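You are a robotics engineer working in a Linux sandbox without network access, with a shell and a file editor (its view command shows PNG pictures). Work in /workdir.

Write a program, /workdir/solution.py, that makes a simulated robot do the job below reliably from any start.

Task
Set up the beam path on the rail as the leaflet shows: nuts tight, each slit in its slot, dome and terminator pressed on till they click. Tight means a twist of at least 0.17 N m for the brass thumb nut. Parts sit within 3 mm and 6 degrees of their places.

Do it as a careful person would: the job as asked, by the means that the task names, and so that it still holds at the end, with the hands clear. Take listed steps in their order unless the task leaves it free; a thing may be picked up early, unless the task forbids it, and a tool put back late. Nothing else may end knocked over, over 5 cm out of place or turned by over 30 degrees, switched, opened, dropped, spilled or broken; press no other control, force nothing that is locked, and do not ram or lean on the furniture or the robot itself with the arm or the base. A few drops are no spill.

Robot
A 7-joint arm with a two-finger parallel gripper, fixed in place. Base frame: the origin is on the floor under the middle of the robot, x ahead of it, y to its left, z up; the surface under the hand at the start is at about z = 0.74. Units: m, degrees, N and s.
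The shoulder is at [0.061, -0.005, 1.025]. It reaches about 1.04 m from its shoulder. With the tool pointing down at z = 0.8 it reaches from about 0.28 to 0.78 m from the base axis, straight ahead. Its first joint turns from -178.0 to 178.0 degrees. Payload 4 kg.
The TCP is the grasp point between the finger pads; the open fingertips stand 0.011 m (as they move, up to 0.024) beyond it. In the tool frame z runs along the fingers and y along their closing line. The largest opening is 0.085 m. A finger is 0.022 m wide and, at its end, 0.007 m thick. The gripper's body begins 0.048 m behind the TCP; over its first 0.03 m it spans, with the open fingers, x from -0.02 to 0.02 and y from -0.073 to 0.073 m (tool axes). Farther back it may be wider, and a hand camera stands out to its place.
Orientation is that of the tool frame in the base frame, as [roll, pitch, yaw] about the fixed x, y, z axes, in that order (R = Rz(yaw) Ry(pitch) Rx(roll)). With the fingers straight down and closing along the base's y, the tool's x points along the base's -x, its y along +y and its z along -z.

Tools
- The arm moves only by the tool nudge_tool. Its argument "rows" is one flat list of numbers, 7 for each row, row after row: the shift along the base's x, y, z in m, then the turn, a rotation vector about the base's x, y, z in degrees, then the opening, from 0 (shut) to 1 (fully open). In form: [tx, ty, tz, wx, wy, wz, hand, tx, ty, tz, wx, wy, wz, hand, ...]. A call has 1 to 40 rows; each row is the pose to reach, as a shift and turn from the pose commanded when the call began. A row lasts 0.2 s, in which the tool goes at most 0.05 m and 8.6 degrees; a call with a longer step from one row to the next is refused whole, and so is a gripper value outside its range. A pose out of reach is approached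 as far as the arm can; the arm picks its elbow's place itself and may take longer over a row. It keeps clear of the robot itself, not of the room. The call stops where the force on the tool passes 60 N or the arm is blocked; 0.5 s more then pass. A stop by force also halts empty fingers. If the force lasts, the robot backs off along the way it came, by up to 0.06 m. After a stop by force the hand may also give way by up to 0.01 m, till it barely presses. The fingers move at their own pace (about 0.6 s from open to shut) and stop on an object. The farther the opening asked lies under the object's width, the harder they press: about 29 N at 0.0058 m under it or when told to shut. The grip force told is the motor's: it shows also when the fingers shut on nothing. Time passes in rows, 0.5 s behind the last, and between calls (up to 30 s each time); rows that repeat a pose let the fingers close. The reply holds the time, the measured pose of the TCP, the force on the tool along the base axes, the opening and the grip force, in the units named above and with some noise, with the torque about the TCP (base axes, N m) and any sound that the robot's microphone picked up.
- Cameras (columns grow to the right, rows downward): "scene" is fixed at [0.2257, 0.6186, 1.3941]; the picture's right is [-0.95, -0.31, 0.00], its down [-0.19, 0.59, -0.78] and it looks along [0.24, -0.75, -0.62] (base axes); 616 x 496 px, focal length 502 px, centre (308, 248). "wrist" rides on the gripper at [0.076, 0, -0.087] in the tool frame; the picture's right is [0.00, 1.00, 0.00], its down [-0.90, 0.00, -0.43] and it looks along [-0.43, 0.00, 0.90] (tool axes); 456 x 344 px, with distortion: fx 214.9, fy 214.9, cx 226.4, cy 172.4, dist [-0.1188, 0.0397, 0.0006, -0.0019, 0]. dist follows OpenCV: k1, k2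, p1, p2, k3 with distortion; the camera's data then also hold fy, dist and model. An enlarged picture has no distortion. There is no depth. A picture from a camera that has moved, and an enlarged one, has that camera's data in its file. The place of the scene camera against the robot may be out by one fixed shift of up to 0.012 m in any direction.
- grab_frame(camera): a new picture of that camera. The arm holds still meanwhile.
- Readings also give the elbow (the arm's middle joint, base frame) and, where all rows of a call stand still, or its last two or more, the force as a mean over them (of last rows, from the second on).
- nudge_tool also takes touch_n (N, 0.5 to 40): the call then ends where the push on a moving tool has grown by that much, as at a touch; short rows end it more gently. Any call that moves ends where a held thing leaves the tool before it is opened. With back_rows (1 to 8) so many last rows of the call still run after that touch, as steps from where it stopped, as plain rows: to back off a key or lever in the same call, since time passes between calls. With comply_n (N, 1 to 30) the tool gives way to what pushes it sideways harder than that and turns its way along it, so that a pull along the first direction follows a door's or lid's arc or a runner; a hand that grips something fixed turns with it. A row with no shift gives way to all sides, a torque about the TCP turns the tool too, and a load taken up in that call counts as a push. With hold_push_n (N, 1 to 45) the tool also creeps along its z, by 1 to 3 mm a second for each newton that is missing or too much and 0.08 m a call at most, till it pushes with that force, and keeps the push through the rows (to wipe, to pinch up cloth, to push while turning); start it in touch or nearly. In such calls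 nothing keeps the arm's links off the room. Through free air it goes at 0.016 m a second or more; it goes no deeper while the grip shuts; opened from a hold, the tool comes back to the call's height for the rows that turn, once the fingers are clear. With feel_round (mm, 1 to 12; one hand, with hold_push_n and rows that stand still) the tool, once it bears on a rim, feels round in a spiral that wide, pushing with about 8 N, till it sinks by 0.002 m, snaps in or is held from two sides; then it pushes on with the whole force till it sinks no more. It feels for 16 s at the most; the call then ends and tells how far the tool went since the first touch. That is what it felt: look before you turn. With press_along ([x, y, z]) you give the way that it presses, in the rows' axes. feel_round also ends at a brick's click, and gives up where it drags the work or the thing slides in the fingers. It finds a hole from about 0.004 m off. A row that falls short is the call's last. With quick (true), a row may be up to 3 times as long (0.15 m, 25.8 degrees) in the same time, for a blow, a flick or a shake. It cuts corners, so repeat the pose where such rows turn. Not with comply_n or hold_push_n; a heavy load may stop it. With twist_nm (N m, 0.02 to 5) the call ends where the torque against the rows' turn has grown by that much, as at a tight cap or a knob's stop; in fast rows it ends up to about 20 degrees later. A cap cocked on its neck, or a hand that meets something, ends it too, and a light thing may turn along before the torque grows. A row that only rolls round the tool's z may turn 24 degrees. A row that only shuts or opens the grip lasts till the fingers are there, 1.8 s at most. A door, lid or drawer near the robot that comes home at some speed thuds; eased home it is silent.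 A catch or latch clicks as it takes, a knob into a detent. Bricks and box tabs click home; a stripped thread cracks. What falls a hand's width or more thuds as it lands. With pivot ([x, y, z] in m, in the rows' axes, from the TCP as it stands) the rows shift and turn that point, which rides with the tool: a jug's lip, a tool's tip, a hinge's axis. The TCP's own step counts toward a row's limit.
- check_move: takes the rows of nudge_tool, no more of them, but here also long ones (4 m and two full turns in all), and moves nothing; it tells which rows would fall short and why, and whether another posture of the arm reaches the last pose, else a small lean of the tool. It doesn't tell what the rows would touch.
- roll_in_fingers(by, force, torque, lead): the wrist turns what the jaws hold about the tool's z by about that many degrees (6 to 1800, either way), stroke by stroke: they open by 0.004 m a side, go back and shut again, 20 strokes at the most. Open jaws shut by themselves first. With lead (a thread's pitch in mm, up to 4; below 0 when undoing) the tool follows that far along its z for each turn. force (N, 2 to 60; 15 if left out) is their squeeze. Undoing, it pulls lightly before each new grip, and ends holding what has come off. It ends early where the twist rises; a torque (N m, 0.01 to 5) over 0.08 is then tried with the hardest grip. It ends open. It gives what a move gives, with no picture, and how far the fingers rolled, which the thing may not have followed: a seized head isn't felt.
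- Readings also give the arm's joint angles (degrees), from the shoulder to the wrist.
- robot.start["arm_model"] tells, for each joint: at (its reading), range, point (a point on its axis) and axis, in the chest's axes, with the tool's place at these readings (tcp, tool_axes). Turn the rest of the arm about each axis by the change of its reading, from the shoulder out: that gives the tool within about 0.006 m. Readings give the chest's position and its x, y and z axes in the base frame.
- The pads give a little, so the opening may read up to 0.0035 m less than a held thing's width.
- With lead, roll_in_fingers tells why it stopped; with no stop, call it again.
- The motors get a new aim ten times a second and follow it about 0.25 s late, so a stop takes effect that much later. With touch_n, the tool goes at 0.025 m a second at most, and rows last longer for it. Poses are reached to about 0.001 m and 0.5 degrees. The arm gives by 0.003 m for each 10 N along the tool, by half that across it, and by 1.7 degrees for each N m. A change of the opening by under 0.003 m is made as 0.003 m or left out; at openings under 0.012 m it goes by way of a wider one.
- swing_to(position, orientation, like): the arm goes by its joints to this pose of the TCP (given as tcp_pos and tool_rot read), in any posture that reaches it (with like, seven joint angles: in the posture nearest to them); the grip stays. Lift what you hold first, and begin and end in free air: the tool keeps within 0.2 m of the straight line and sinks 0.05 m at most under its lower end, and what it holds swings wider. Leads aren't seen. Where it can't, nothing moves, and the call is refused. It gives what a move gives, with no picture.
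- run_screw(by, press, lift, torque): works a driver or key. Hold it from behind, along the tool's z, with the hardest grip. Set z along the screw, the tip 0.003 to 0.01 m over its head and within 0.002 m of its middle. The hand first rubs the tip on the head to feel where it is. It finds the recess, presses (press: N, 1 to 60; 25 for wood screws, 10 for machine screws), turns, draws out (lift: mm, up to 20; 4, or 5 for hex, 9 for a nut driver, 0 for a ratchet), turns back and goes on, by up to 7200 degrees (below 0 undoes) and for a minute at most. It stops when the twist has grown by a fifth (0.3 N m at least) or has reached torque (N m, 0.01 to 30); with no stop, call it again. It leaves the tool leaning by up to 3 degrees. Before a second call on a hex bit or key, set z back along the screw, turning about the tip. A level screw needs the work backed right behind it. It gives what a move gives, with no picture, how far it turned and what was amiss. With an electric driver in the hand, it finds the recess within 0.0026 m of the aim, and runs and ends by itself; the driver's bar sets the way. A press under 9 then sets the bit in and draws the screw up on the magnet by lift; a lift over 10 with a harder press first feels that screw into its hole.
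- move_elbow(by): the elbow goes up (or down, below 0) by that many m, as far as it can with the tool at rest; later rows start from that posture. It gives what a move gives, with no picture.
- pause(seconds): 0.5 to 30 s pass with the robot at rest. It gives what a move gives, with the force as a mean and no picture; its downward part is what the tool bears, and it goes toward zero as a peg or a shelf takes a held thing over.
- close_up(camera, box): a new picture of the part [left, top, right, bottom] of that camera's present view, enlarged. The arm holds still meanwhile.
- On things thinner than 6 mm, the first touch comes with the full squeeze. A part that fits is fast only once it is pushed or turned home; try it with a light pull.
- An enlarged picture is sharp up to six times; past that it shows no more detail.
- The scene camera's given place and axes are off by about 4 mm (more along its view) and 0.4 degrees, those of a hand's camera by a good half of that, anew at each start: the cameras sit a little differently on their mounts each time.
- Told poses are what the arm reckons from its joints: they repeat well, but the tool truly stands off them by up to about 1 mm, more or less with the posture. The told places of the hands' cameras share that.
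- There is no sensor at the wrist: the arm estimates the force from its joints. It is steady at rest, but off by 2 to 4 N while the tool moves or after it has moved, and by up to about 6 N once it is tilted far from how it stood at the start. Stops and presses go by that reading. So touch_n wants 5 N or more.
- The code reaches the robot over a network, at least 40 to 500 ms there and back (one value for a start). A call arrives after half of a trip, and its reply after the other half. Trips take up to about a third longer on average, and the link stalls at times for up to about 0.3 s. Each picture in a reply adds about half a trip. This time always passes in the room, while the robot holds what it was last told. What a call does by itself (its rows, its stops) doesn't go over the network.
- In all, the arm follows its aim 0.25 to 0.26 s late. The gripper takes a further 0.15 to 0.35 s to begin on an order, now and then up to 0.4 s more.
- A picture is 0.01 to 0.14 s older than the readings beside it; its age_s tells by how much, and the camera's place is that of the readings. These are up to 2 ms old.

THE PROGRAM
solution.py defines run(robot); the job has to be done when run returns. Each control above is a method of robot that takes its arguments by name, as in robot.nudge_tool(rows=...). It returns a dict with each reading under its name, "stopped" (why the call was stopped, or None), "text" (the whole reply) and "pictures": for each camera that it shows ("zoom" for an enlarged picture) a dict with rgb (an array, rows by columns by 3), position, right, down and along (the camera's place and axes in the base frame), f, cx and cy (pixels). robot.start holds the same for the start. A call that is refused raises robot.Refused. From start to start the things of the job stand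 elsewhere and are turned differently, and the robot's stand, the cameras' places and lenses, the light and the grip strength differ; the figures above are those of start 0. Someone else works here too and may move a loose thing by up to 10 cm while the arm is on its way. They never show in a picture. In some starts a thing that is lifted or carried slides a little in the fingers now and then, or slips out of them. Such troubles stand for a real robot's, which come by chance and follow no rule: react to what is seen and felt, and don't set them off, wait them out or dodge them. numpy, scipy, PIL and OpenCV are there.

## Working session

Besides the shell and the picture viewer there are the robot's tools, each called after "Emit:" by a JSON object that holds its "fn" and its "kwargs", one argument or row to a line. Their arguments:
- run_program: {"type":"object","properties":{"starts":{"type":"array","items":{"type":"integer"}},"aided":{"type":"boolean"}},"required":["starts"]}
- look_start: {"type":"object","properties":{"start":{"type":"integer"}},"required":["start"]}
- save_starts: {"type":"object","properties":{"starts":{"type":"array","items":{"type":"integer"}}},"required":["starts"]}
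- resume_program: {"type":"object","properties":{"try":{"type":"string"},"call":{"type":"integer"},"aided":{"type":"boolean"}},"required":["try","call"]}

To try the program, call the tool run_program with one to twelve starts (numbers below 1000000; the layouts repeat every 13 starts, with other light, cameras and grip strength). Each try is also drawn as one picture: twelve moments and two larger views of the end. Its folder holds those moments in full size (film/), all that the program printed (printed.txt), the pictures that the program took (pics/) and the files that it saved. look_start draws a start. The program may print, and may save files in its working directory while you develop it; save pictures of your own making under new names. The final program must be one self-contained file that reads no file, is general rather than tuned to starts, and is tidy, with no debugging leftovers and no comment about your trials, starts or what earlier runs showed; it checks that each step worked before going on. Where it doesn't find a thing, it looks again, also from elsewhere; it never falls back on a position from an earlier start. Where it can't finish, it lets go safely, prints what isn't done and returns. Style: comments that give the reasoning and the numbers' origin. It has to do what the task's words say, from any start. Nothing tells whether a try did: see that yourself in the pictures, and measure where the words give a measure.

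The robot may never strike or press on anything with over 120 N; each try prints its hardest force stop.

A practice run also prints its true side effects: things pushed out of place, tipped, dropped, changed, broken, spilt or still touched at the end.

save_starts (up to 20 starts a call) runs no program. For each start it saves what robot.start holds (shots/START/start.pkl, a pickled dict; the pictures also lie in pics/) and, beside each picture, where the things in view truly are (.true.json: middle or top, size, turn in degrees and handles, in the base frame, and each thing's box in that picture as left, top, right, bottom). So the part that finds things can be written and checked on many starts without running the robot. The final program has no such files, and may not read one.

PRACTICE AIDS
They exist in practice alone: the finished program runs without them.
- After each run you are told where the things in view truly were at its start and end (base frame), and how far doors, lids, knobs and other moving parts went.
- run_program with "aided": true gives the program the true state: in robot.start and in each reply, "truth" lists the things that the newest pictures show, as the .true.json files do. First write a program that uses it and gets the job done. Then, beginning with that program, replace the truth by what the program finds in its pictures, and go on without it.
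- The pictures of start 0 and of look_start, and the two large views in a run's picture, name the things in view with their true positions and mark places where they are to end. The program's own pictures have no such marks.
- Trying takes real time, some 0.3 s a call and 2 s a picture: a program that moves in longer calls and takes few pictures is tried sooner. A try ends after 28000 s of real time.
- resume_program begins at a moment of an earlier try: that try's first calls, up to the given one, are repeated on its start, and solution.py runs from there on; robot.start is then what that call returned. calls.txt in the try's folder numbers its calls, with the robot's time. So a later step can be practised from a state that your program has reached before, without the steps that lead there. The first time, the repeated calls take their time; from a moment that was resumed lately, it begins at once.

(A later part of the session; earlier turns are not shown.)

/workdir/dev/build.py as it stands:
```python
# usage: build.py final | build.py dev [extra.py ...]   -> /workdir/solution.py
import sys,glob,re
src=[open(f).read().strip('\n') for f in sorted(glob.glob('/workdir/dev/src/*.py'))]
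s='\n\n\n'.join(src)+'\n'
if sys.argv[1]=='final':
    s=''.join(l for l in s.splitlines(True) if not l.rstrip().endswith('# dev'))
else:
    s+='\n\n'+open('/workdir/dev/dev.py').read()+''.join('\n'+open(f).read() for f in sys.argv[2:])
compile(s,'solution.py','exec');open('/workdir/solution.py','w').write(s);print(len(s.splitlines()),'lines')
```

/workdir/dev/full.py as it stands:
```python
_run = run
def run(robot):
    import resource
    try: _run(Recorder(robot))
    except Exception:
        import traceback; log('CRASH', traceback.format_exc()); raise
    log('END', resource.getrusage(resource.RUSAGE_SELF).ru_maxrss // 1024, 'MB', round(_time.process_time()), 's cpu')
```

```bash
cd /workdir && cat dev/src/f_world.py
```

```text
# ------------------------------------------------------------------ the wrist camera

class Eyes:
    """Takes pictures with the wrist camera, and finds places to take them from."""

    def __init__(self, arm):
        self.arm, self.mount = arm, Mount(2.3 * MM, 0.25)
        self.lens = arm.robot.start["pictures"]["wrist"]
        self.in_tool = inverse(arm.tool) @ camera_pose(self.lens)
        self.size = np.array(self.lens["rgb"].shape[1::-1])
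        self.station, self.shift = arm.tool, np.zeros(3)

    def _view(self, picture):
        if max(apart(self.station, self.arm.tool)) > 0.5 or apart(self.station, self.arm.tool)[0] > 0.002:
            self.station, self.shift = self.arm.tool, np.zeros(3)
        return View(picture, self.mount, [hand_at(self.arm.tool, self.arm.opening, True)], self.shift)

    def wide(self):
        return self._view(self.arm.call("grab_frame", camera="wrist")["pictures"]["wrist"])

    def close(self, point, width, across=0.0, down=0.0):
        """An enlarged picture that is some metres wide at a point, shifted by across and down (m) from it."""
        q = apply(inverse(self.arm.tool @ self.in_tool @ self.mount.error), point) + [across, down, 0]
        xy = q[:2] / max(q[2], 0.05)
        middle = xy / (1 + 0.11 * min(xy @ xy, 1)) * self.lens["f"] + [self.lens["cx"], self.lens["cy"]]    # barrel lens
        half = self.size / 2 * np.clip(width / np.linalg.norm(q) * self.lens["f"] / self.size[0], 1 / 6, 0.95)
        middle = np.clip(middle, half, self.size - half)
        box = np.r_[middle - half, middle + half].round(1).tolist()
        return self._view(self.arm.call("close_up", camera="wrist", box=box)["pictures"]["zoom"])

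    def stations(self, point, distance, count, room, blinds):
        """Tool poses from which the camera sees a point steeply, clear of the fingers, and from different sides."""
        aim = self.in_tool[:3, :3] @ unit(np.array([0, -0.2, 1]))
        leans = [np.zeros(3)] + [turn(UP, a) @ [np.radians(t), 0, 0] for t in (14, 28) for a in range(0, 360, 45)]
        R = np.array([leaning(lean, yaw) for lean in leans for yaw in range(0, 360, 20)])
        tools = np.array([pose(point - r @ (self.in_tool[:3, 3] + distance * aim), r) for r in R])
        rays = R @ aim
        cost = strain(tools) + ((angle_between(rays, -UP) - 28) / 8) ** 2 + (angle_between(R[:, :, 2], -UP) / 30) ** 2
        chosen, crowding = [], angle_between(R[:, :, 0], self.arm.tool[:3, 0]) / 120
        while len(chosen) < count and np.isfinite(cost.min()):
            k = np.argmin(cost + crowding)
            cost[k] = np.inf
            if (room.gap(hand_at(tools[k], WIDE_OPEN), 0.03) >= 0.03
                    and not hidden_by(blinds, point[None] + 0.015 * UP, apply(tools[k], self.in_tool[:3, 3]))[0]):
                crowding = crowding * bool(chosen) + (np.maximum(48 - angle_between(rays, rays[k]), 0) / 10) ** 2
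                chosen.append(tools[k])
        return sorted(chosen, key=lambda tool: abs(wrist_roll(posture(tool)[0]) - self.arm.joints[6]))


def table_colour(views):
    """The colour of the commonest pale, even surface at the bench's height within the arm's reach."""
    ground = np.array([turn(UP, a) @ [r, 0, TABLE] for r in np.arange(0.35, 0.8, 0.02) for a in range(0, 360, 2)])
    colours = []
    for view in views:
        pixels = view.project(ground)
        pixels = pixels[view.inside(pixels, 30) & ~hidden_by(view.hand, ground, view.eye)]
        change = np.hypot(*(np.abs(sample(g, pixels)).mean(1) for g in view.gradient))
        colours.append(sample(cv2.blur(view.rgb, (3, 3)), pixels)[change < 2.5])
    colours = np.vstack(colours).astype(float)
    colour = np.median(colours[colours.sum(1) > 0.72 * np.percentile(colours.sum(1), 95)], 0)     # the floor is about half as bright
    for _ in range(3):
        colour = np.median(colours[np.abs(colours / colour - 1).max(1) < 0.12], 0)
    return colour


# ------------------------------------------------------------------ what lies where

# In the order in which they are looked for: what is found first can't be mistaken for what follows.
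LARGE = {"teal": 1, "silver": 1, "detector": 1, "stage": 1, "screen": 1}
SMALL = {"red": 1, "blue": 1, "green": 1, "purple": 1, "orange": 2, "powder": 1, "dome": 1, "yellow": 1, "nut": 4,
         "terminator": 1, "white": 1}
# Likeness: a right pose scores over 0.43 from close by; a right part in a wrong pose, 0.2 to 0.4.
SURE, LIKELY, POSSIBLE = 0.43, 0.36, 0.22
# The likeness that tells these from chance fits when seen from high up. The parts on the dark mat hide half of its colour.
LANDMARKS = {"rail": 0.46, "tray": 0.38, "mat": 0.22, "leaflet": 0.42}


class Bench:
    """What is known of the things on the bench, and the ways to look at them."""

    def __init__(self, arm):
        self.arm, self.eyes = arm, Eyes(arm)
        self.rail = self.tray = self.mat = self.bare_table = None
        self.furniture, self.loose, self.mounted, self.last_seen = [], [], [], {}
        self.failed_grasps, self.phantoms = [], []      # tool poses; parts that were seen but not felt
        self.rail_support = 0.42                        # a right fit shows 0.5 to 0.95 of the rail's edges
        self.unsought = set()                           # the kinds that may have gone astray since the last search

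    def things(self, *but):
        return [t for t in [self.rail, self.tray, self.mat] + self.mounted + self.loose if t not in but]

    def room(self, *but):
        return Room(self.things(*but) + self.furniture)

    def in_the_open(self, points):
        """Which points lie in no furniture, give or take its margin. The leaflet's drawings look much like the parts."""
        return np.min([np.ones(len(points))] + [thing.distance(points) for thing in self.furniture], 0) > -0.008

    def missing(self, kind):
        held = [self.arm.held] if self.arm.held else []
        return {**LARGE, **SMALL}[kind] - sum(t.name == kind for t in self.loose + self.mounted + held)

    def forget(self, thing):
        self.last_seen[thing.name] = thing
        self.unsought.add(thing.name)
        for group in (self.loose, self.mounted):
            if thing in group:
                group.remove(thing)

    def last_poses(self, kind):
        return [self.last_seen[kind].T] if kind in self.last_seen else []

    def overview(self):
        """Sweep the camera high over the bench and find the large things; if one is missed, sweep back between the first stops."""
        arm, views = self.arm, []
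        arm.start_afresh()
        for widest, share in ((90, 1), (105, 0.7)):
            for azimuth in np.arange(widest, -widest - 1, -30) * math.copysign(1, arm.tool[1, 3]):
                arm.line(lookout(azimuth), 0.04)
                arm.raise_elbow()
                views.append(self.eyes.wide())
            self.eyes.mount.table_colour = table_colour(views)
            maps, found = Maps(views, (-0.6, -1.05), (1.1, 1.05), 6 * MM), []
            table = ndimage.median_filter(maps.get("table", 0), 3) > 55
            # The bench top is its bare patches with the gaps between them closed; the floor beside it is as dark as the rail.
            maps.allowed = ndimage.distance_transform_edt(ndimage.distance_transform_edt(~table) * maps.step < 0.16) * maps.step > 0.16
            for kind in LANDMARKS:
                found.append(find_upright(kind, maps, views, [TABLE + RAIL_HEIGHT * MM * (kind == "rail")], found)[0])
            log("overview", [(t.name, round(t.likeness, 2), t.T[:2, 3], round(heading(t.T[:3, 0]))) for t in found])  # dev
            if all(t.likeness > share * LANDMARKS[t.name] for t in found):
                self.rail, self.tray, self.mat, leaflet = found
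                self.furniture = [Thing("easel", SHAPES["easel"], leaflet.T)]
                self.furniture += [Thing(kind, SHAPES[kind], self.tray.T) for kind in ("cart", "basket")]
                self.bare_table = np.dstack([maps.ground, ndimage.distance_transform_edt(table) * maps.step])[::3, ::3].reshape(-1, 4)
                return views
        raise Trouble("the rail, the two trays and the leaflet were not all found")

    def survey(self):
        """Find everything, and how the camera truly sits on the hand."""
        views = self.overview()
        places = sorted([(self.tray.centre, 0.22), (self.mat.centre, 0.17)], key=lambda p: np.linalg.norm(p[0] - self.arm.tool[:3, 3]))
        scans = [self.scan(*place) for place in places]
        views += scans[0] + scans[1]
        # Known to lie flat on the bench, these three fix the camera's height as well.
        for reaches in ((5, 4, 3, 2), (1.4, 1, 0.7, 0.5)):
            fit([Tether(t, (8, 8, 0.05), (0.03, 0.03, 2)) for t in self.things()], views, reaches, mounts=[self.eyes.mount])
        log("mount", mm(self.eyes.mount.error[:3, 3]), np.degrees(to_twist(self.eyes.mount.error)[3:]))  # dev
        for (centre, half), scan in sorted(zip(places, scans), key=lambda pair: pair[0][1]):
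            self.take_stock(scan, centre, half + 0.05, SMALL if half > 0.2 else LARGE)
        self.settle_doubts([t for t in self.loose if t.name in SMALL], POSSIBLE)

    def scan(self, centre, half, points=()):
        """Enlarged pictures of a square of the bench, or only of some points in it, from three sides."""
        def tiles(size):                    # 35 mm of overlap: every part shows whole, or nearly, in one
            count = math.ceil((2 * half - 0.035) / (size - 0.035))
            return (np.arange(count) - (count - 1) / 2) * min(size - 0.035, 2 * half / count)

        width, views, room = min(0.24, 3 * half), [], self.room()
        for tool in self.eyes.stations(centre, 0.36 if half > 0.08 else 0.26, 3, room, self.furniture + [self.rail]):
            try:
                self.arm.travel(tool, room, WIDE_OPEN)
            except Trouble:
                log("no way to a station")  # dev
                continue
            views += ([self.eyes.close(point, 0.2) for point in points]
                      or [self.eyes.close(centre, width, across, down) for across in tiles(width) for down in tiles(0.754 * width)])
        if len(by_station(views)) < 2:
            raise Trouble("a place on the bench can't be seen from two sides")
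        return views

    def confirm(self, thing, views, give=(1.5, 1.5, 0.4)):
        """Refit a thing that should still rest where it was, and tell whether it does."""
        trial, others = thing.at(thing.T), neighbours_of(thing, self.things())
        refit(Tether(trial, give if len(views) == 1 else 1.5, (1.5, 1.5, 3)), views, others)
        score = likeness(trial, views, others)
        log("confirm", thing.name, "was", thing.likeness, "now", score, "moved", mm(trial.centre - thing.centre), apart(trial.T, thing.T)[1])  # dev
        snap("confirm %s %.2f" % (thing.name, score), views[0], [trial], others)  # dev
        support, length = edge_support(trial, views, others, 0.45 * MM)     # metal seen at a slant loses its colour
        log("  edges", support, length)  # dev
        if score > 0.75 * min(thing.likeness, SURE) or support * length / (length + 30) > 0.62:
            thing.T = trial.T
            return True
        return False

    def bareness(self, points):
        """How far round some points the bench top was bare at first."""
        return self.bare_table[KDTree(self.bare_table[:, :2]).query(points[:, :2])[1], 3]

    def newly_covered(self, maps):
        """Up to two places where something unknown and large now hides bench top that was bare."""
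        level = round(0.02 / maps.step)
        points = maps.ground.reshape(-1, 3) + level * maps.step * UP
        bare = (self.bareness(points) > 0.01) & (np.min([t.distance(points) for t in self.room().things], 0) > 0.012)
        covered = (np.float32(maps.get("clear", level)) - maps.get("table", level)) * bare.reshape(maps.allowed.shape)
        covered, spots = ndimage.gaussian_filter(covered, 0.012 / maps.step).ravel(), []
        while covered.max() > 30 and len(spots) < 2:        # percent
            spots.append(points[covered.argmax()])
            log("  covered", covered.max(), spots[-1])  # dev
            covered *= np.linalg.norm(points - spots[-1], axis=1) > 0.06
        return spots

    def take_stock(self, views, centre, half, kinds):
        """Check the parts known to lie in a scanned square, and look in it for the missing ones."""
        def shown(thing):
            return [v for v in closest_views(views, thing.centre, thing.shape.radius) if v.shows(thing.centre, 0.01)]

        def unclaimed(thing, rivals):
            return all(self.in_the_open(apply(thing.T, thing.shape.feelers))) and all(
                np.linalg.norm(thing.centre - t.centre) > (0.011 if t.name == thing.name else 0.005) for t in self.loose + self.mounted + rivals)

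        def rating(thing):                  # the less of a thing shows, the more easily it fits by chance
            return thing.likeness * min(shares_shown(thing, views).sum() / 1.6, 1) ** 0.5 * unclaimed(thing, [])

        @functools.cache
        def by_outline(kind):
            hints = self.newly_covered(maps) if kind in LARGE else []
            return [find_by_outline(kind, maps, views, self.things(), self.last_poses(kind), hints, rating)]

        def candidates(kind):
            if kind in LARGE:
                return by_outline(kind)
            found, sure, spare = [], [], 5 if kind in ("white", "terminator") else 2        # their colours are common ones
            for spot in itertools.islice(votes.peaks(MARK.get(kind, kind), self.things() + self.furniture[:1]), 14):
                if len(sure) == self.missing(kind) or len(found) - len(sure) > spare:
                    break
                if all(t.distance(spot[None])[0] > 0.006 for t in sure + self.things() if t.name == kind):
                    thing = best_pose(kind, spot, views, self.things() + sure, self.last_poses(kind))
                    found += [thing] * unclaimed(thing, sure)
                    sure = [t for t in found if t.likeness > SURE + 0.05]
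            return found

        def accept(found, least):
            log("  candidates", [(t.name, round(t.likeness, 2)) for t in found]) if found else None  # dev
            for thing in sorted(found, key=lambda t: -t.likeness):
                thing.likeness = likeness(thing, closest_views(views, thing.centre, 0.03), self.things())
                if self.missing(thing.name) and thing.likeness > least and unclaimed(thing, self.phantoms * (thing.likeness < SURE)):
                    self.loose.append(thing)
                    new.append(thing)

        for thing in list(self.loose):
            if len(shown(thing)) >= 2 and not self.confirm(thing, shown(thing)):
                self.forget(thing)
        low, high = np.r_[centre[:2] - half, TABLE + 0.003], np.r_[centre[:2] + half, TABLE + 0.11]
        maps, votes, new = Maps(views, low, high, 2.5 * MM), Votes(views, low, high), []
        maps.allowed = self.in_the_open(maps.ground.reshape(-1, 3)).reshape(maps.allowed.shape)
        # What is sure comes first. It then masks its own colours and excuses what it hides, and the rest compete.
        for kind in filter(self.missing, kinds):
            accept(candidates(kind), SURE + 0.05)
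        for kind in filter(self.missing, kinds):        # its colour may be turned away, or lost against what it lies on
            accept(by_outline(kind), SURE + 0.05)
        accept([thing for kind in filter(self.missing, kinds) for thing in candidates(kind)], POSSIBLE)
        for thing in new:
            near, others = closest_views(views, thing.centre, 0.03) or views, neighbours_of(thing, self.things())
            fit([Tether(thing, 1, 3)], near, (0.7, 0.45), others)
            thing.likeness = likeness(thing, near, others)
            if sum(shares_shown(thing, views) > 0.7) < 2:
                thing.likeness = min(thing.likeness, SURE - 0.05)       # what only one side shows may fit by chance
            log("found", thing.name, thing.likeness, thing.centre, "tilt", round(angle_between(thing.T[:3, 2], UP)))  # dev
            snap("found %s %.2f" % (thing.name, thing.likeness), near[0], [thing], self.things())  # dev
        return new

    def inspect(self, thing, anew=True):
        """Look at a part from close by, and work out its pose anew: at once, or if it is not as thought."""
        centre = thing.centre
        views = self.scan(centre, thing.shape.radius + 0.012)
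        if anew:
            self.forget(thing)
        return self.take_stock(views, centre, thing.shape.radius + 0.03, [thing.name])

    def reconsider(self, thing, least):
        """Inspect a part, and drop it as a chance fit if it then stays under a likeness or can't be seen from close by.
        Gives what was dropped."""
        last_seen, poor = dict(self.last_seen), [thing]
        with contextlib.suppress(Trouble):
            poor = [t for t in self.inspect(thing) if t.likeness < least]
        self.loose = [t for t in self.loose if t not in poor]
        self.last_seen.update(last_seen)
        return poor

    def settle_doubts(self, finds, least):
        for thing in finds:
            if thing in self.loose and thing.likeness < SURE:
                self.reconsider(thing, least)

    def hunt(self, kind, most=None):
        """Look for a missing part in at most so many places: round where it was last seen, then ever farther off,
        and last of all there once more, content with a poorer likeness. Tells whether it was found."""
        start = self.last_seen.get(kind, self.mat if kind in LARGE else self.tray).centre
        spots = self.bare_table[(self.bare_table[:, 3] > 0.02) & (np.hypot(*self.bare_table[:, :2].T) < 0.9), :3]
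        spots, places = np.vstack([start, self.rail.centre, self.tray.centre, self.mat.centre, spots]), []
        while len(spots):
            places.append((spots[np.linalg.norm(spots - start, axis=1).argmin()], 0.15, LIKELY))
            spots = spots[np.linalg.norm((spots - places[-1][0])[:, :2], axis=1) > 0.16]
        places.insert(3, (start, 0.07, LIKELY))
        wanted = self.missing(kind)
        for centre, half, least in (places + [(start, 0.15, POSSIBLE)])[:most]:
            log("hunt", kind, centre)  # dev
            centre = np.r_[centre[:2], TABLE + 0.03]
            with contextlib.suppress(Trouble):
                self.settle_doubts(self.take_stock(self.scan(centre, half), centre, half + 0.04, {**LARGE, **SMALL}), least)
            if self.missing(kind) < wanted:
                return True
        return False

    def catch_up(self):
        """Look nearby for whatever has gone astray, even if it isn't needed yet: it may lie in the way."""
        for kind in filter(self.missing, sorted(self.unsought)):
            self.hunt(kind, 4)
        self.unsought.clear()

    def on_rail(self, thing):
        return bool(np.all(np.abs(self.rail.local(thing.centre) - self.rail.shape.centre)[:2] < (self.rail.shape.high - self.rail.shape.centre)[:2]))

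    def free_spots(self, near):
        """Bare places on the bench, well within reach and far from other things: the best first."""
        spots = self.bare_table[(self.bare_table[:, 3] > 0.045) & (np.abs(np.hypot(*self.bare_table[:, :2].T) - 0.53) < 0.17), :3]
        clear = np.min([t.distance(spots + 0.01 * UP) for t in self.room().things], 0)
        cost = np.maximum(0.1 - clear, 0) / 0.01 + np.linalg.norm(spots - near, axis=1) / 0.1 + np.abs(np.hypot(*spots[:, :2].T) - 0.53) / 0.05
        while len(spots):
            spot = spots[cost.argmin()]
            yield spot
            far = np.linalg.norm(spots - spot, axis=1) > 0.1
            spots, cost = spots[far], cost[far]

    def assembly(self):
        """The rail and all that is mounted on it, as one thing."""
        return Thing("rail", Shape.joined([(t.shape, inverse(self.rail.T) @ t.T) for t in [self.rail] + self.mounted]), self.rail.T)

    def refit_rail(self, views, others=(), give=1.2):
        """Fit the assembly, and tell whether it was within some times the give (mm) of where it should be."""
        whole, others = self.assembly(), self.things(self.rail, *self.mounted) + list(others)
        # It lies flat on the bench; the room in height and tilt is for the arm's told pose, which errs with the posture.
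        whole.T = flat_pose(*whole.T[:2, 3], TABLE + RAIL_HEIGHT * MM, heading(whole.T[:3, 0]))
        refit(Tether(whole, (give, give, 0.5), (0.12, 0.12, give / 3)), views, others, 900, give)
        # Its long sides would fit just as well after a shift along them.
        support = min(edge_support(whole, views, others, 0.5 * MM, way)[0] for way in (None, whole.T[:3, 0]))
        log("rail support", support, "moved", mm(whole.centre - apply(self.rail.T, whole.shape.centre)), apart(whole.T, self.rail.T)[1])  # dev
        if support > self.rail_support:
            self.move_rail(whole.T)
        return support > self.rail_support

    def find_rail(self):
        """Find the rail again after it was shifted."""
        centre, whole = self.rail.centre, self.assembly()
        views = self.scan(centre, 0.24)
        maps = Maps(views, centre[:2] - 0.2, centre[:2] + 0.2, 4 * MM)
        found = find_upright("rail", maps, views, [self.rail.T[2, 3]], self.loose, model=whole.shape)[0]
        log("find rail", found.likeness, mm(found.centre - whole.centre))  # dev
        if found.likeness > POSSIBLE:
            self.move_rail(found.T)
        self.refit_rail(views)
        if np.linalg.norm(self.rail.centre - centre) < 3 * MM:      # a false alarm: this camera shows fewer edges
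            self.rail_support *= 0.75

    def move_rail(self, T):
        change = T @ inverse(self.rail.T)
        for thing in [self.rail] + self.mounted:
            thing.T = change @ thing.T
```

```bash
cd /workdir && export OMP_NUM_THREADS=1 OPENBLAS_NUM_THREADS=1 && cat dev/t49.py | head -30; python3 dev/build.py dev dev/full.py; (FROM=1 REP=1 timeout 550 python3 dev/t68.py 023_start10 nut,dome,powder > /tmp/a.txt 2>&1 &) ; FROM=1 REP=1 timeout 550 python3 dev/t68.py 023_start10 silver,detector > /tmp/b.txt 2>&1; cat /tmp/a.txt /tmp/b.txt | cut -c1-200
```

```text
exec(open('/workdir/dev/off.py').read())
def job_at(run,state):
    class Rb:
        start=pickle.load(open(glob.glob(f'/workdir/runs/{run}*')[0]+'/calls.pkl','rb'))[2]
    return load_state(Rb,glob.glob(f'/workdir/runs/{run}*')[0]+f'/state{state:03d}.pkl')
def kept(run):
    f=open(glob.glob(f'/workdir/runs/{run}*')[0]+'/keep.pkl','rb');out=[]
    while True:
        try: out.append(pickle.load(f))
        except EOFError: return out
if __name__=='__main__':
    job=job_at('020_start57',481);b=job.bench;seat=job.seats[-1];b.loose=[]
    for k in kept('020_start57'):
        if k['call'] in(488,500,536):
            for T in(k['start'],k['fitted']):
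                held=Thing('terminator',SHAPES['terminator'],T);goals=job.seat_pose(seat)@symmetries('terminator');tools=goals@inverse(T)
                aw=awkwardness(tools[None],np.array([k['opening']]))[0];around=Surroundings(b,held)
                print(k['call'],[(i,round(aw[i],1),round(around.firm.gap(hand_at(tools[i],k['opening']),.005)/MM,1),round(around.firm.gap(hand_at(tools[i],k['opening']+6),.005)/MM,1)) for i in np.argsort(aw)[:7]].__repr__().replace('np.float64','').replace('np.int64',''))
2721 lines
nut [0.71 0.07 0.71] 4 ['6 2'] 3s 172 MB
nut [1.  0.1 0. ] 6 ['10 5'] 2s 172 MB
nut [-0. -0. -1.] 64 ['31 39 fell20 9 5'] 4s 197 MB
dome [1.  0.1 0. ] 6 ['11 8'] 11s 197 MB
dome [ 0.14  0.01 -0.99] 4 ['14 8'] 10s 197 MB
powder [1.   0.09 0.  ] 5 ['12 9'] 48s 197 MB
powder [-0. -0. -1.] 68 ['17 9'] 50s 197 MB
silver [1. 0. 0.] 20 ['5'] 2s 103 MB
silver [-1.  0.  0.] 20 ['7 5'] 25s 115 MB
silver [0.81 0.59 0.  ] 13 ['8 5'] 27s 115 MB
silver [-0.81  0.59  0.  ] 13 ['8'] 0s 115 MB
silver [ 0.   -0.91 -0.41] 20 ['15 5'] 27s 115 MB
silver [-0. -0. -1.] 41 ['11 5'] 28s 115 MB
detector [-0.78  0.    0.62] 8 ['2'] 2s 115 MB
detector [1. 0. 0.] 38 ['6 1'] 18s 115 MB
detector [-1.  0.  0.] 30 ['5 2'] 18s 115 MB
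detector [-0.   -0.95 -0.32] 23 ['28 32 15 6'] 57s 125 MB
detector [ 0.    0.74 -0.67] 16 ['33 12 5'] 39s 125 MB
detector [-0.56  0.   -0.83] 7 ['10 5'] 18s 125 MB
detector [-0.   -0.53 -0.85] 7 ['14 5'] 18s 125 MB
detector [-0. -0. -1.] 7 ['12 5'] 19s 125 MB
```

Emit:
{"fn": "run_program", "kwargs": {
  "starts": [69,32,33,34]
}}

```text
start 69: the program ran to its end; ended at 1657 s after 624 calls; force stops 0; side effects: none; picture: runs/026_start69/film.png
truly, at the start (base frame, m): alignment rail middle [0.598, -0.056, 0.788], turned -91.0 degrees; silver slit holder middle [0.497, 0.316, 0.772], turned -91.0 degrees; sample stage middle [0.505, 0.213, 0.762], turned -91.0 degrees; teal slit holder middle [0.647, 0.314, 0.772], turned -91.0 degrees; strip detector middle [0.646, 0.21, 0.783], turned -91.0 degrees; brass scatter screen middle [0.589, 0.263, 0.774], turned -91.0 degrees; orange foil cassette middle [0.583, -0.4, 0.774], turned -90.0 degrees; red divergence slit middle [0.628, -0.364, 0.763], turned -124.0 degrees; yellow beam mask middle [0.516, -0.514, 0.771], turned -149.0 degrees; blue guard slit middle [0.684, -0.37, 0.763], turned -53.0 degrees; green receiving slit middle [0.487, -0.558, 0.755], turned 34.0 degrees; white beta filter middle [0.658, -0.443, 0.763], turned 164.0 degrees; purple attenuator middle [0.527, -0.44, 0.774], turned -90.0 degrees; orange foil cassette middle [0.602, -0.298, 0.755], turned -91.0 degrees; pink powder mount middle [0.49, -0.189, 0.747], turned 69.0 degrees; brass thumb nut middle [0.385, -0.322, 0.751], turned -168.0 degrees
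truly, at the end (base frame, m): alignment rail middle [0.598, -0.056, 0.788], turned -91.0 degrees; silver slit holder middle [0.601, 0.047, 0.784], turned -90.0 degrees; sample stage middle [0.609, -0.05, 0.774], turned -91.0 degrees; teal slit holder middle [0.599, -0.148, 0.784], turned -91.0 degrees; strip detector middle [0.599, -0.24, 0.795], turned -91.0 degrees; brass scatter screen middle [0.634, -0.05, 0.794], turned -91.0 degrees; orange foil cassette middle [0.616, 0.08, 0.803], turned -91.0 degrees; red divergence slit middle [0.617, 0.055, 0.803], turned -90.0 degrees; yellow beam mask middle [0.616, 0.032, 0.803], turned -90.0 degrees; blue guard slit middle [0.616, 0.008, 0.803], turned 89.0 degrees; green receiving slit middle [0.615, -0.109, 0.803], turned 89.0 degrees; white beta filter middle [0.614, -0.132, 0.803], turned 90.0 degrees; purple attenuator middle [0.614, -0.156, 0.803], turned -91.0 degrees; orange foil cassette middle [0.614, -0.182, 0.803], turned -91.0 degrees; pink powder mount middle [0.615, -0.05, 0.791], turned -42.0 degrees; brass thumb nut middle [0.556, -0.147, 0.775], turned -68.0 degrees
Trying again: the nut did not take the thread.
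Trying again: the fingers did not close properly on the orange part.
Trying again: the terminator part has shifted.
The beam path is set up.

start 32: the program ran to its end; ended at 4070 s after 1455 calls; force stops 0; side effects: beam outlet1 on the floor; picture: runs/026_start32/film.png
truly, at the start (base frame, m): alignment rail middle [0.554, -0.159, 0.788], turned -88.0 degrees; silver slit holder middle [0.43, 0.21, 0.772], turned -90.0 degrees; sample stage middle [0.439, -0.03, 0.754], turned -3.0 degrees; teal slit holder middle [0.58, 0.21, 0.772], turned -90.0 degrees; strip detector middle [0.58, 0.106, 0.783], turned -90.0 degrees; brass scatter screen middle [0.523, 0.158, 0.774], turned -90.0 degrees; orange foil cassette middle [0.61, -0.475, 0.763], turned -19.0 degrees; red divergence slit middle [0.533, -0.54, 0.774], turned -90.0 degrees; yellow beam mask middle [0.396, -0.555, 0.771], turned 155.0 degrees; blue guard slit middle [0.533, -0.46, 0.774], turned -90.0 degrees; green receiving slit middle [0.543, -0.603, 0.771], turned 89.0 degrees; white beta filter middle [0.619, -0.524, 0.763], turned -154.0 degrees; purple attenuator middle [0.479, -0.375, 0.744], turned -79.0 degrees; orange foil cassette middle [0.582, -0.541, 0.763], turned -17.0 degrees; pink powder mount middle [0.42, -0.465, 0.755], turned -90.0 degrees; brass thumb nut middle [0.342, -0.427, 0.755], turned -76.0 degrees
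truly, at the end (base frame, m): alignment rail middle [0.554, -0.159, 0.788], turned -88.0 degrees; silver slit holder middle [0.553, -0.056, 0.784], turned -88.0 degrees; sample stage middle [0.566, -0.153, 0.774], turned -88.0 degrees; teal slit holder middle [0.561, -0.25, 0.784], turned -88.0 degrees; strip detector middle [0.564, -0.342, 0.795], turned -88.0 degrees; orange foil cassette middle [0.567, -0.022, 0.803], turned 92.0 degrees; red divergence slit middle [0.568, -0.047, 0.803], turned -88.0 degrees; yellow beam mask middle [0.569, -0.07, 0.803], turned 92.0 degrees; blue guard slit middle [0.57, -0.094, 0.803], turned -88.0 degrees; green receiving slit middle [0.574, -0.211, 0.803], turned 92.0 degrees; purple attenuator middle [0.479, -0.375, 0.744], turned -79.0 degrees; orange foil cassette middle [0.582, -0.541, 0.763], turned -17.0 degrees; pink powder mount middle [0.42, -0.465, 0.755], turned -90.0 degrees; brass thumb nut middle [0.514, -0.155, 0.775], turned 114.0 degrees; brass thumb nut middle [0.51, -0.058, 0.775], turned -44.0 degrees; brass thumb nut middle [0.52, -0.341, 0.775], turned -35.0 degrees
Trying again: the detector part is not as it was.
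Trying again: the nut part slipped out of the fingers.
Trying again: the white part slipped out of the fingers.
Trying again: the white part is not as it was.
Trying again: the white part is not as it was.
Trying again: the fingers did not close properly on the white part.
Stopped: the white part is nowhere to be seen.
Not done: the white part on the teal.
Not done: the purple part on the teal.
Not done: the orange part on the teal.
Not done: the powder part on the stage.
Not done: the dome part on the rail.
Not done: the screen part on the stage.
Not done: the terminator part on the detector.

start 33: the program ran to its end; ended at 1747 s after 612 calls; force stops 0; side effects: none; picture: runs/026_start33/film.png
truly, at the start (base frame, m): alignment rail middle [0.449, 0.438, 0.788], turned -41.0 degrees; silver slit holder middle [0.077, 0.606, 0.772], turned -47.0 degrees; sample stage middle [0.153, 0.537, 0.762], turned -47.0 degrees; teal slit holder middle [0.187, 0.708, 0.772], turned -47.0 degrees; strip detector middle [0.257, 0.632, 0.783], turned -47.0 degrees; brass scatter screen middle [0.18, 0.631, 0.774], turned -47.0 degrees; orange foil cassette middle [0.548, 0.198, 0.755], turned -136.0 degrees; red divergence slit middle [0.733, 0.231, 0.763], turned -52.0 degrees; yellow beam mask middle [0.763, 0.056, 0.744], turned -48.0 degrees; blue guard slit middle [0.631, 0.193, 0.774], turned -45.0 degrees; green receiving slit middle [0.589, -0.022, 0.771], turned -52.0 degrees; white beta filter middle [0.685, 0.228, 0.763], turned 157.0 degrees; purple attenuator middle [0.624, 0.12, 0.773], turned 122.0 degrees; orange foil cassette middle [0.722, 0.275, 0.763], turned 106.0 degrees; pink powder mount middle [0.555, 0.11, 0.755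], turned -45.0 degrees; brass thumb nut middle [0.502, 0.132, 0.749], turned 85.0 degrees
truly, at the end (base frame, m): alignment rail middle [0.449, 0.438, 0.788], turned -41.0 degrees; silver slit holder middle [0.373, 0.507, 0.784], turned -41.0 degrees; sample stage middle [0.453, 0.45, 0.774], turned -40.0 degrees; teal slit holder middle [0.52, 0.381, 0.784], turned -41.0 degrees; strip detector middle [0.591, 0.321, 0.795], turned -40.0 degrees; brass scatter screen middle [0.469, 0.469, 0.794], turned -40.0 degrees; orange foil cassette middle [0.555, 0.371, 0.803], turned 139.0 degrees; red divergence slit middle [0.377, 0.524, 0.803], turned 139.0 degrees; yellow beam mask middle [0.394, 0.509, 0.803], turned 139.0 degrees; blue guard slit middle [0.412, 0.493, 0.803], turned 140.0 degrees; green receiving slit middle [0.5, 0.417, 0.803], turned -41.0 degrees; white beta filter middle [0.518, 0.402, 0.803], turned 140.0 degrees; purple attenuator middle [0.536, 0.387, 0.803], turned 139.0 degrees; orange foil cassette middle [0.357, 0.54, 0.803], turned 139.0 degrees; pink powder mount middle [0.457, 0.454, 0.791], turned 34.0 degrees; brass thumb nut middle [0.56, 0.29, 0.775], turned 132.0 degrees
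Trying again: the rail is not where it was.
The beam path is set up.

start 34: the program ran to its end; ended at 1934 s after 635 calls; force stops 0; side effects: none; picture: runs/026_start34/film.png
truly, at the start (base frame, m): alignment rail middle [0.677, -0.108, 0.788], turned -89.0 degrees; silver slit holder middle [0.524, 0.276, 0.772], turned -90.0 degrees; sample stage middle [0.533, 0.173, 0.762], turned -90.0 degrees; teal slit holder middle [0.674, 0.275, 0.772], turned -90.0 degrees; strip detector middle [0.674, 0.171, 0.783], turned -90.0 degrees; brass scatter screen middle [0.617, 0.224, 0.774], turned -90.0 degrees; orange foil cassette middle [0.579, -0.337, 0.755], turned 156.0 degrees; red divergence slit middle [0.638, -0.372, 0.771], turned 87.0 degrees; yellow beam mask middle [0.496, -0.527, 0.771], turned -100.0 degrees; blue guard slit middle [0.743, -0.442, 0.763], turned 71.0 degrees; green receiving slit middle [0.591, -0.601, 0.744], turned -90.0 degrees; white beta filter middle [0.709, -0.45, 0.763], turned 179.0 degrees; purple attenuator middle [0.672, -0.498, 0.763], turned 167.0 degrees; orange foil cassette middle [0.577, -0.45, 0.774], turned -90.0 degrees; pink powder mount middle [0.52, -0.415, 0.755], turned -90.0 degrees; brass thumb nut middle [0.454, -0.378, 0.755], turned 90.0 degrees
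truly, at the end (base frame, m): alignment rail middle [0.677, -0.108, 0.788], turned -89.0 degrees; silver slit holder middle [0.679, -0.005, 0.784], turned -89.0 degrees; sample stage middle [0.689, -0.102, 0.774], turned -90.0 degrees; teal slit holder middle [0.681, -0.2, 0.784], turned -89.0 degrees; strip detector middle [0.682, -0.291, 0.795], turned -90.0 degrees; brass scatter screen middle [0.714, -0.102, 0.794], turned -90.0 degrees; orange foil cassette middle [0.696, -0.233, 0.803], turned -89.0 degrees; red divergence slit middle [0.693, 0.004, 0.803], turned -89.0 degrees; yellow beam mask middle [0.694, -0.019, 0.803], turned -89.0 degrees; blue guard slit middle [0.694, -0.043, 0.803], turned 90.0 degrees; green receiving slit middle [0.696, -0.161, 0.803], turned -89.0 degrees; white beta filter middle [0.696, -0.185, 0.803], turned 91.0 degrees; purple attenuator middle [0.696, -0.208, 0.803], turned 91.0 degrees; orange foil cassette middle [0.693, 0.029, 0.803], turned -90.0 degrees; pink powder mount middle [0.695, -0.102, 0.791], turned -2.0 degrees; brass thumb nut middle [0.638, -0.2, 0.775], turned 168.0 degrees
Trying again: the orange part slipped out of the fingers.
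Trying again: the fingers met something on their way to the orange part.
The beam path is set up.
```

```bash
cd /workdir && ls runs/026_start32 | head -8; grep -n "TROUBLE\|take \|hunt" runs/026_start32/log.txt | cut -c1-190 | sed -n 1,90p
```

```text
calls.log
calls.pkl
calls.txt
film
film.png
keep.pkl
log.txt
o059_01_found.jpg
80:[59 276s] take silver cost 0.996 lean in part 0 lean 0 tip [ 0.  0. 30.] 44 56
99:[77 360s] take stage cost 2.04 lean in part 0 lean 0 tip [ 0.  0. 11.] 47.4 59.4
118:[96 416s] take teal cost 1.21 lean in part 0 lean 0 tip [ 0.  0. 30.] 44 56
138:[116 489s] take detector cost 1.04 lean in part 0 lean 0 tip [ 0.  0. 41.] 46 58
141:[119 497s] TROUBLE the detector part is not as it was
143:[119 497s] hunt detector [0.579 0.107 0.783]
153:[135 525s] take detector cost 1.05 lean in part 0 lean 0 tip [ 0.  0. 41.] 46 58
174:[156 644s] take nut cost 2.29 lean in part 0 lean 2 tip [0. 0. 4.] 24.8 36.8
181:[165 667s] TROUBLE the nut part slipped out of the fingers
183:[165 667s] hunt nut [ 0.369 -0.494  0.777]
210:[182 695s] take nut cost 2.29 lean in part 0 lean 1 tip [0. 0. 4.] 24.8 36.8
240:[210 1037s] take nut cost 2.29 lean in part 0 lean 2 tip [0. 0. 4.] 24.8 36.8
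270:[240 1432s] take nut cost 2.38 lean in part 0 lean 1 tip [0. 0. 4.] 24.8 36.8
301:[270 1816s] take nut cost 8.66 lean in part 60 lean 30 tip [ 3.7 -0.   8.1] 24.8 36.8
311:[284 1875s] take nut cost 4.81 lean in part 0 lean 46 tip [0.  0.  7.5] 24.8 36.8
342:[313 2310s] take orange cost 1.91 lean in part 15 lean 15 tip [ 0.  -0.2 34.2] 16 28
362:[333 2381s] take red cost 2.46 lean in part 15 lean 16 tip [ 1.8 -0.  31.9] 30 42
381:[352 2450s] take yellow cost 1.57 lean in part 0 lean 0 tip [ 0.  0. 31.] 30 42
400:[370 2521s] take blue cost 1.57 lean in part 0 lean 1 tip [ 0.  0. 31.] 30 42
419:[388 2596s] take green cost 3.95 lean in part 30 lean 30 tip [-0.  -5.3 35.4] 9 21
439:[407 2667s] take white cost 2.98 lean in part 15 lean 15 tip [ 0.   3.4 40.1] 9 21
445:[416 2689s] TROUBLE the white part slipped out of the fingers
447:[416 2689s] hunt white [ 0.617 -0.525  0.867]
463:[431 2728s] hunt white [ 0.45  -0.52   0.752]
502:[452 2835s] hunt white [ 0.696 -0.384  0.74 ]
518:[467 2889s] hunt white [ 0.617 -0.525  0.867]
547:[480 2991s] hunt white [ 0.534 -0.672  0.74 ]
564:[496 3048s] hunt white [ 0.408 -0.348  0.74 ]
600:[520 3151s] hunt white [ 0.372 -0.672  0.74 ]
630:[542 3242s] hunt white [ 0.66  -0.222  0.74 ]
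659:[566 3361s] hunt white [ 0.462 -0.168  0.74 ]
692:[587 3474s] take white cost 10.5 lean in part 75 lean 20 tip [ 0.   2.5 37. ] 9 21
695:[589 3491s] TROUBLE the white part is not as it was
697:[589 3491s] hunt white [ 0.728 -0.139  0.841]
709:[605 3530s] hunt white [ 0.554 -0.159  0.794]
739:[628 3634s] hunt white [ 0.84  -0.024  0.74 ]
754:[644 3681s] hunt white [ 0.728 -0.139  0.841]
766:[650 3723s] hunt white [ 0.678 -0.294  0.74 ]
782:[666 3779s] hunt white [0.66  0.012 0.74 ]
810:[689 3874s] hunt white [0.732 0.156 0.74 ]
811:[689 3874s] hunt white [ 0.444 -0.024  0.74 ]
840:[710 3968s] hunt white [ 0.462 -0.294  0.74 ]
862:[731 4037s] hunt white [ 0.732 -0.456  0.74 ]
875:[747 4093s] hunt white [ 0.354 -0.168  0.74 ]
889:[762 4150s] hunt white [0.499 0.17  0.752]
920:[784 4255s] hunt white [ 0.45  -0.52   0.752]
958:[806 4364s] hunt white [0.336 0.156 0.74 ]
972:[821 4421s] hunt white [ 0.534 -0.672  0.74 ]
990:[836 4474s] hunt white [ 0.336 -0.636  0.74 ]
1020:[857 4578s] hunt white [ 0.408 -0.78   0.74 ]
1034:[872 4621s] hunt white [ 0.728 -0.139  0.841]
1064:[896 4731s] take white cost 2.6 lean in part 15 lean 15 tip [-1.2  0.  34.9] 30 42
1067:[898 4752s] TROUBLE the white part is not as it was
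1069:[898 4752s] hunt white [ 0.729 -0.271  0.767]
1098:[922 4847s] hunt white [ 0.696 -0.114  0.74 ]
1112:[937 4904s] hunt white [ 0.66 -0.42  0.74]
1130:[952 4958s] hunt white [ 0.729 -0.271  0.767]
1142:[959 5007s] hunt white [ 0.876 -0.132  0.74 ]
1143:[959 5007s] hunt white [ 0.462 -0.276  0.74 ]
1165:[981 5080s] hunt white [ 0.444 -0.114  0.74 ]
1186:[1004 5158s] hunt white [0.66  0.048 0.74 ]
1203:[1027 5236s] hunt white [ 0.45  -0.52   0.752]
1242:[1050 5347s] hunt white [ 0.336 -0.384  0.74 ]
1276:[1071 5438s] hunt white [0.426 0.048 0.74 ]
1292:[1086 5495s] hunt white [ 0.534 -0.672  0.74 ]
1310:[1101 5547s] hunt white [ 0.354 -0.654  0.74 ]
1328:[1116 5598s] hunt white [0.336 0.192 0.74 ]
1345:[1134 5668s] hunt white [ 0.372 -0.816  0.74 ]
1361:[1152 5721s] hunt white [ 0.729 -0.271  0.767]
1390:[1174 5827s] take white cost 4.46 lean in part 15 lean 15 tip [ 2.6  0.  33.8] 30 42
1395:[1181 5858s] TROUBLE the fingers did not close properly on the white part
1397:[1181 5858s] hunt white [ 0.73  -0.272  0.767]
1424:[1205 5955s] hunt white [ 0.696 -0.114  0.74 ]
1439:[1221 6011s] hunt white [ 0.66 -0.42  0.74]
1446:[1238 6061s] hunt white [ 0.73  -0.272  0.767]
1460:[1245 6097s] hunt white [ 0.876 -0.132  0.74 ]
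1461:[1245 6097s] hunt white [ 0.462 -0.276  0.74 ]
1481:[1266 6177s] hunt white [ 0.444 -0.114  0.74 ]
1495:[1281 6225s] hunt white [0.66  0.048 0.74 ]
1523:[1303 6311s] hunt white [ 0.45  -0.52   0.752]
1562:[1328 6415s] hunt white [ 0.336 -0.384  0.74 ]
1598:[1349 6519s] hunt white [0.426 0.048 0.74 ]
1615:[1366 6577s] hunt white [ 0.534 -0.672  0.74 ]
1633:[1381 6629s] hunt white [ 0.354 -0.654  0.74 ]
1665:[1405 6734s] hunt white [0.336 0.192 0.74 ]
1682:[1421 6789s] hunt white [ 0.372 -0.816  0.74 ]
1697:[1438 6837s] hunt white [ 0.73  -0.272  0.767]
```

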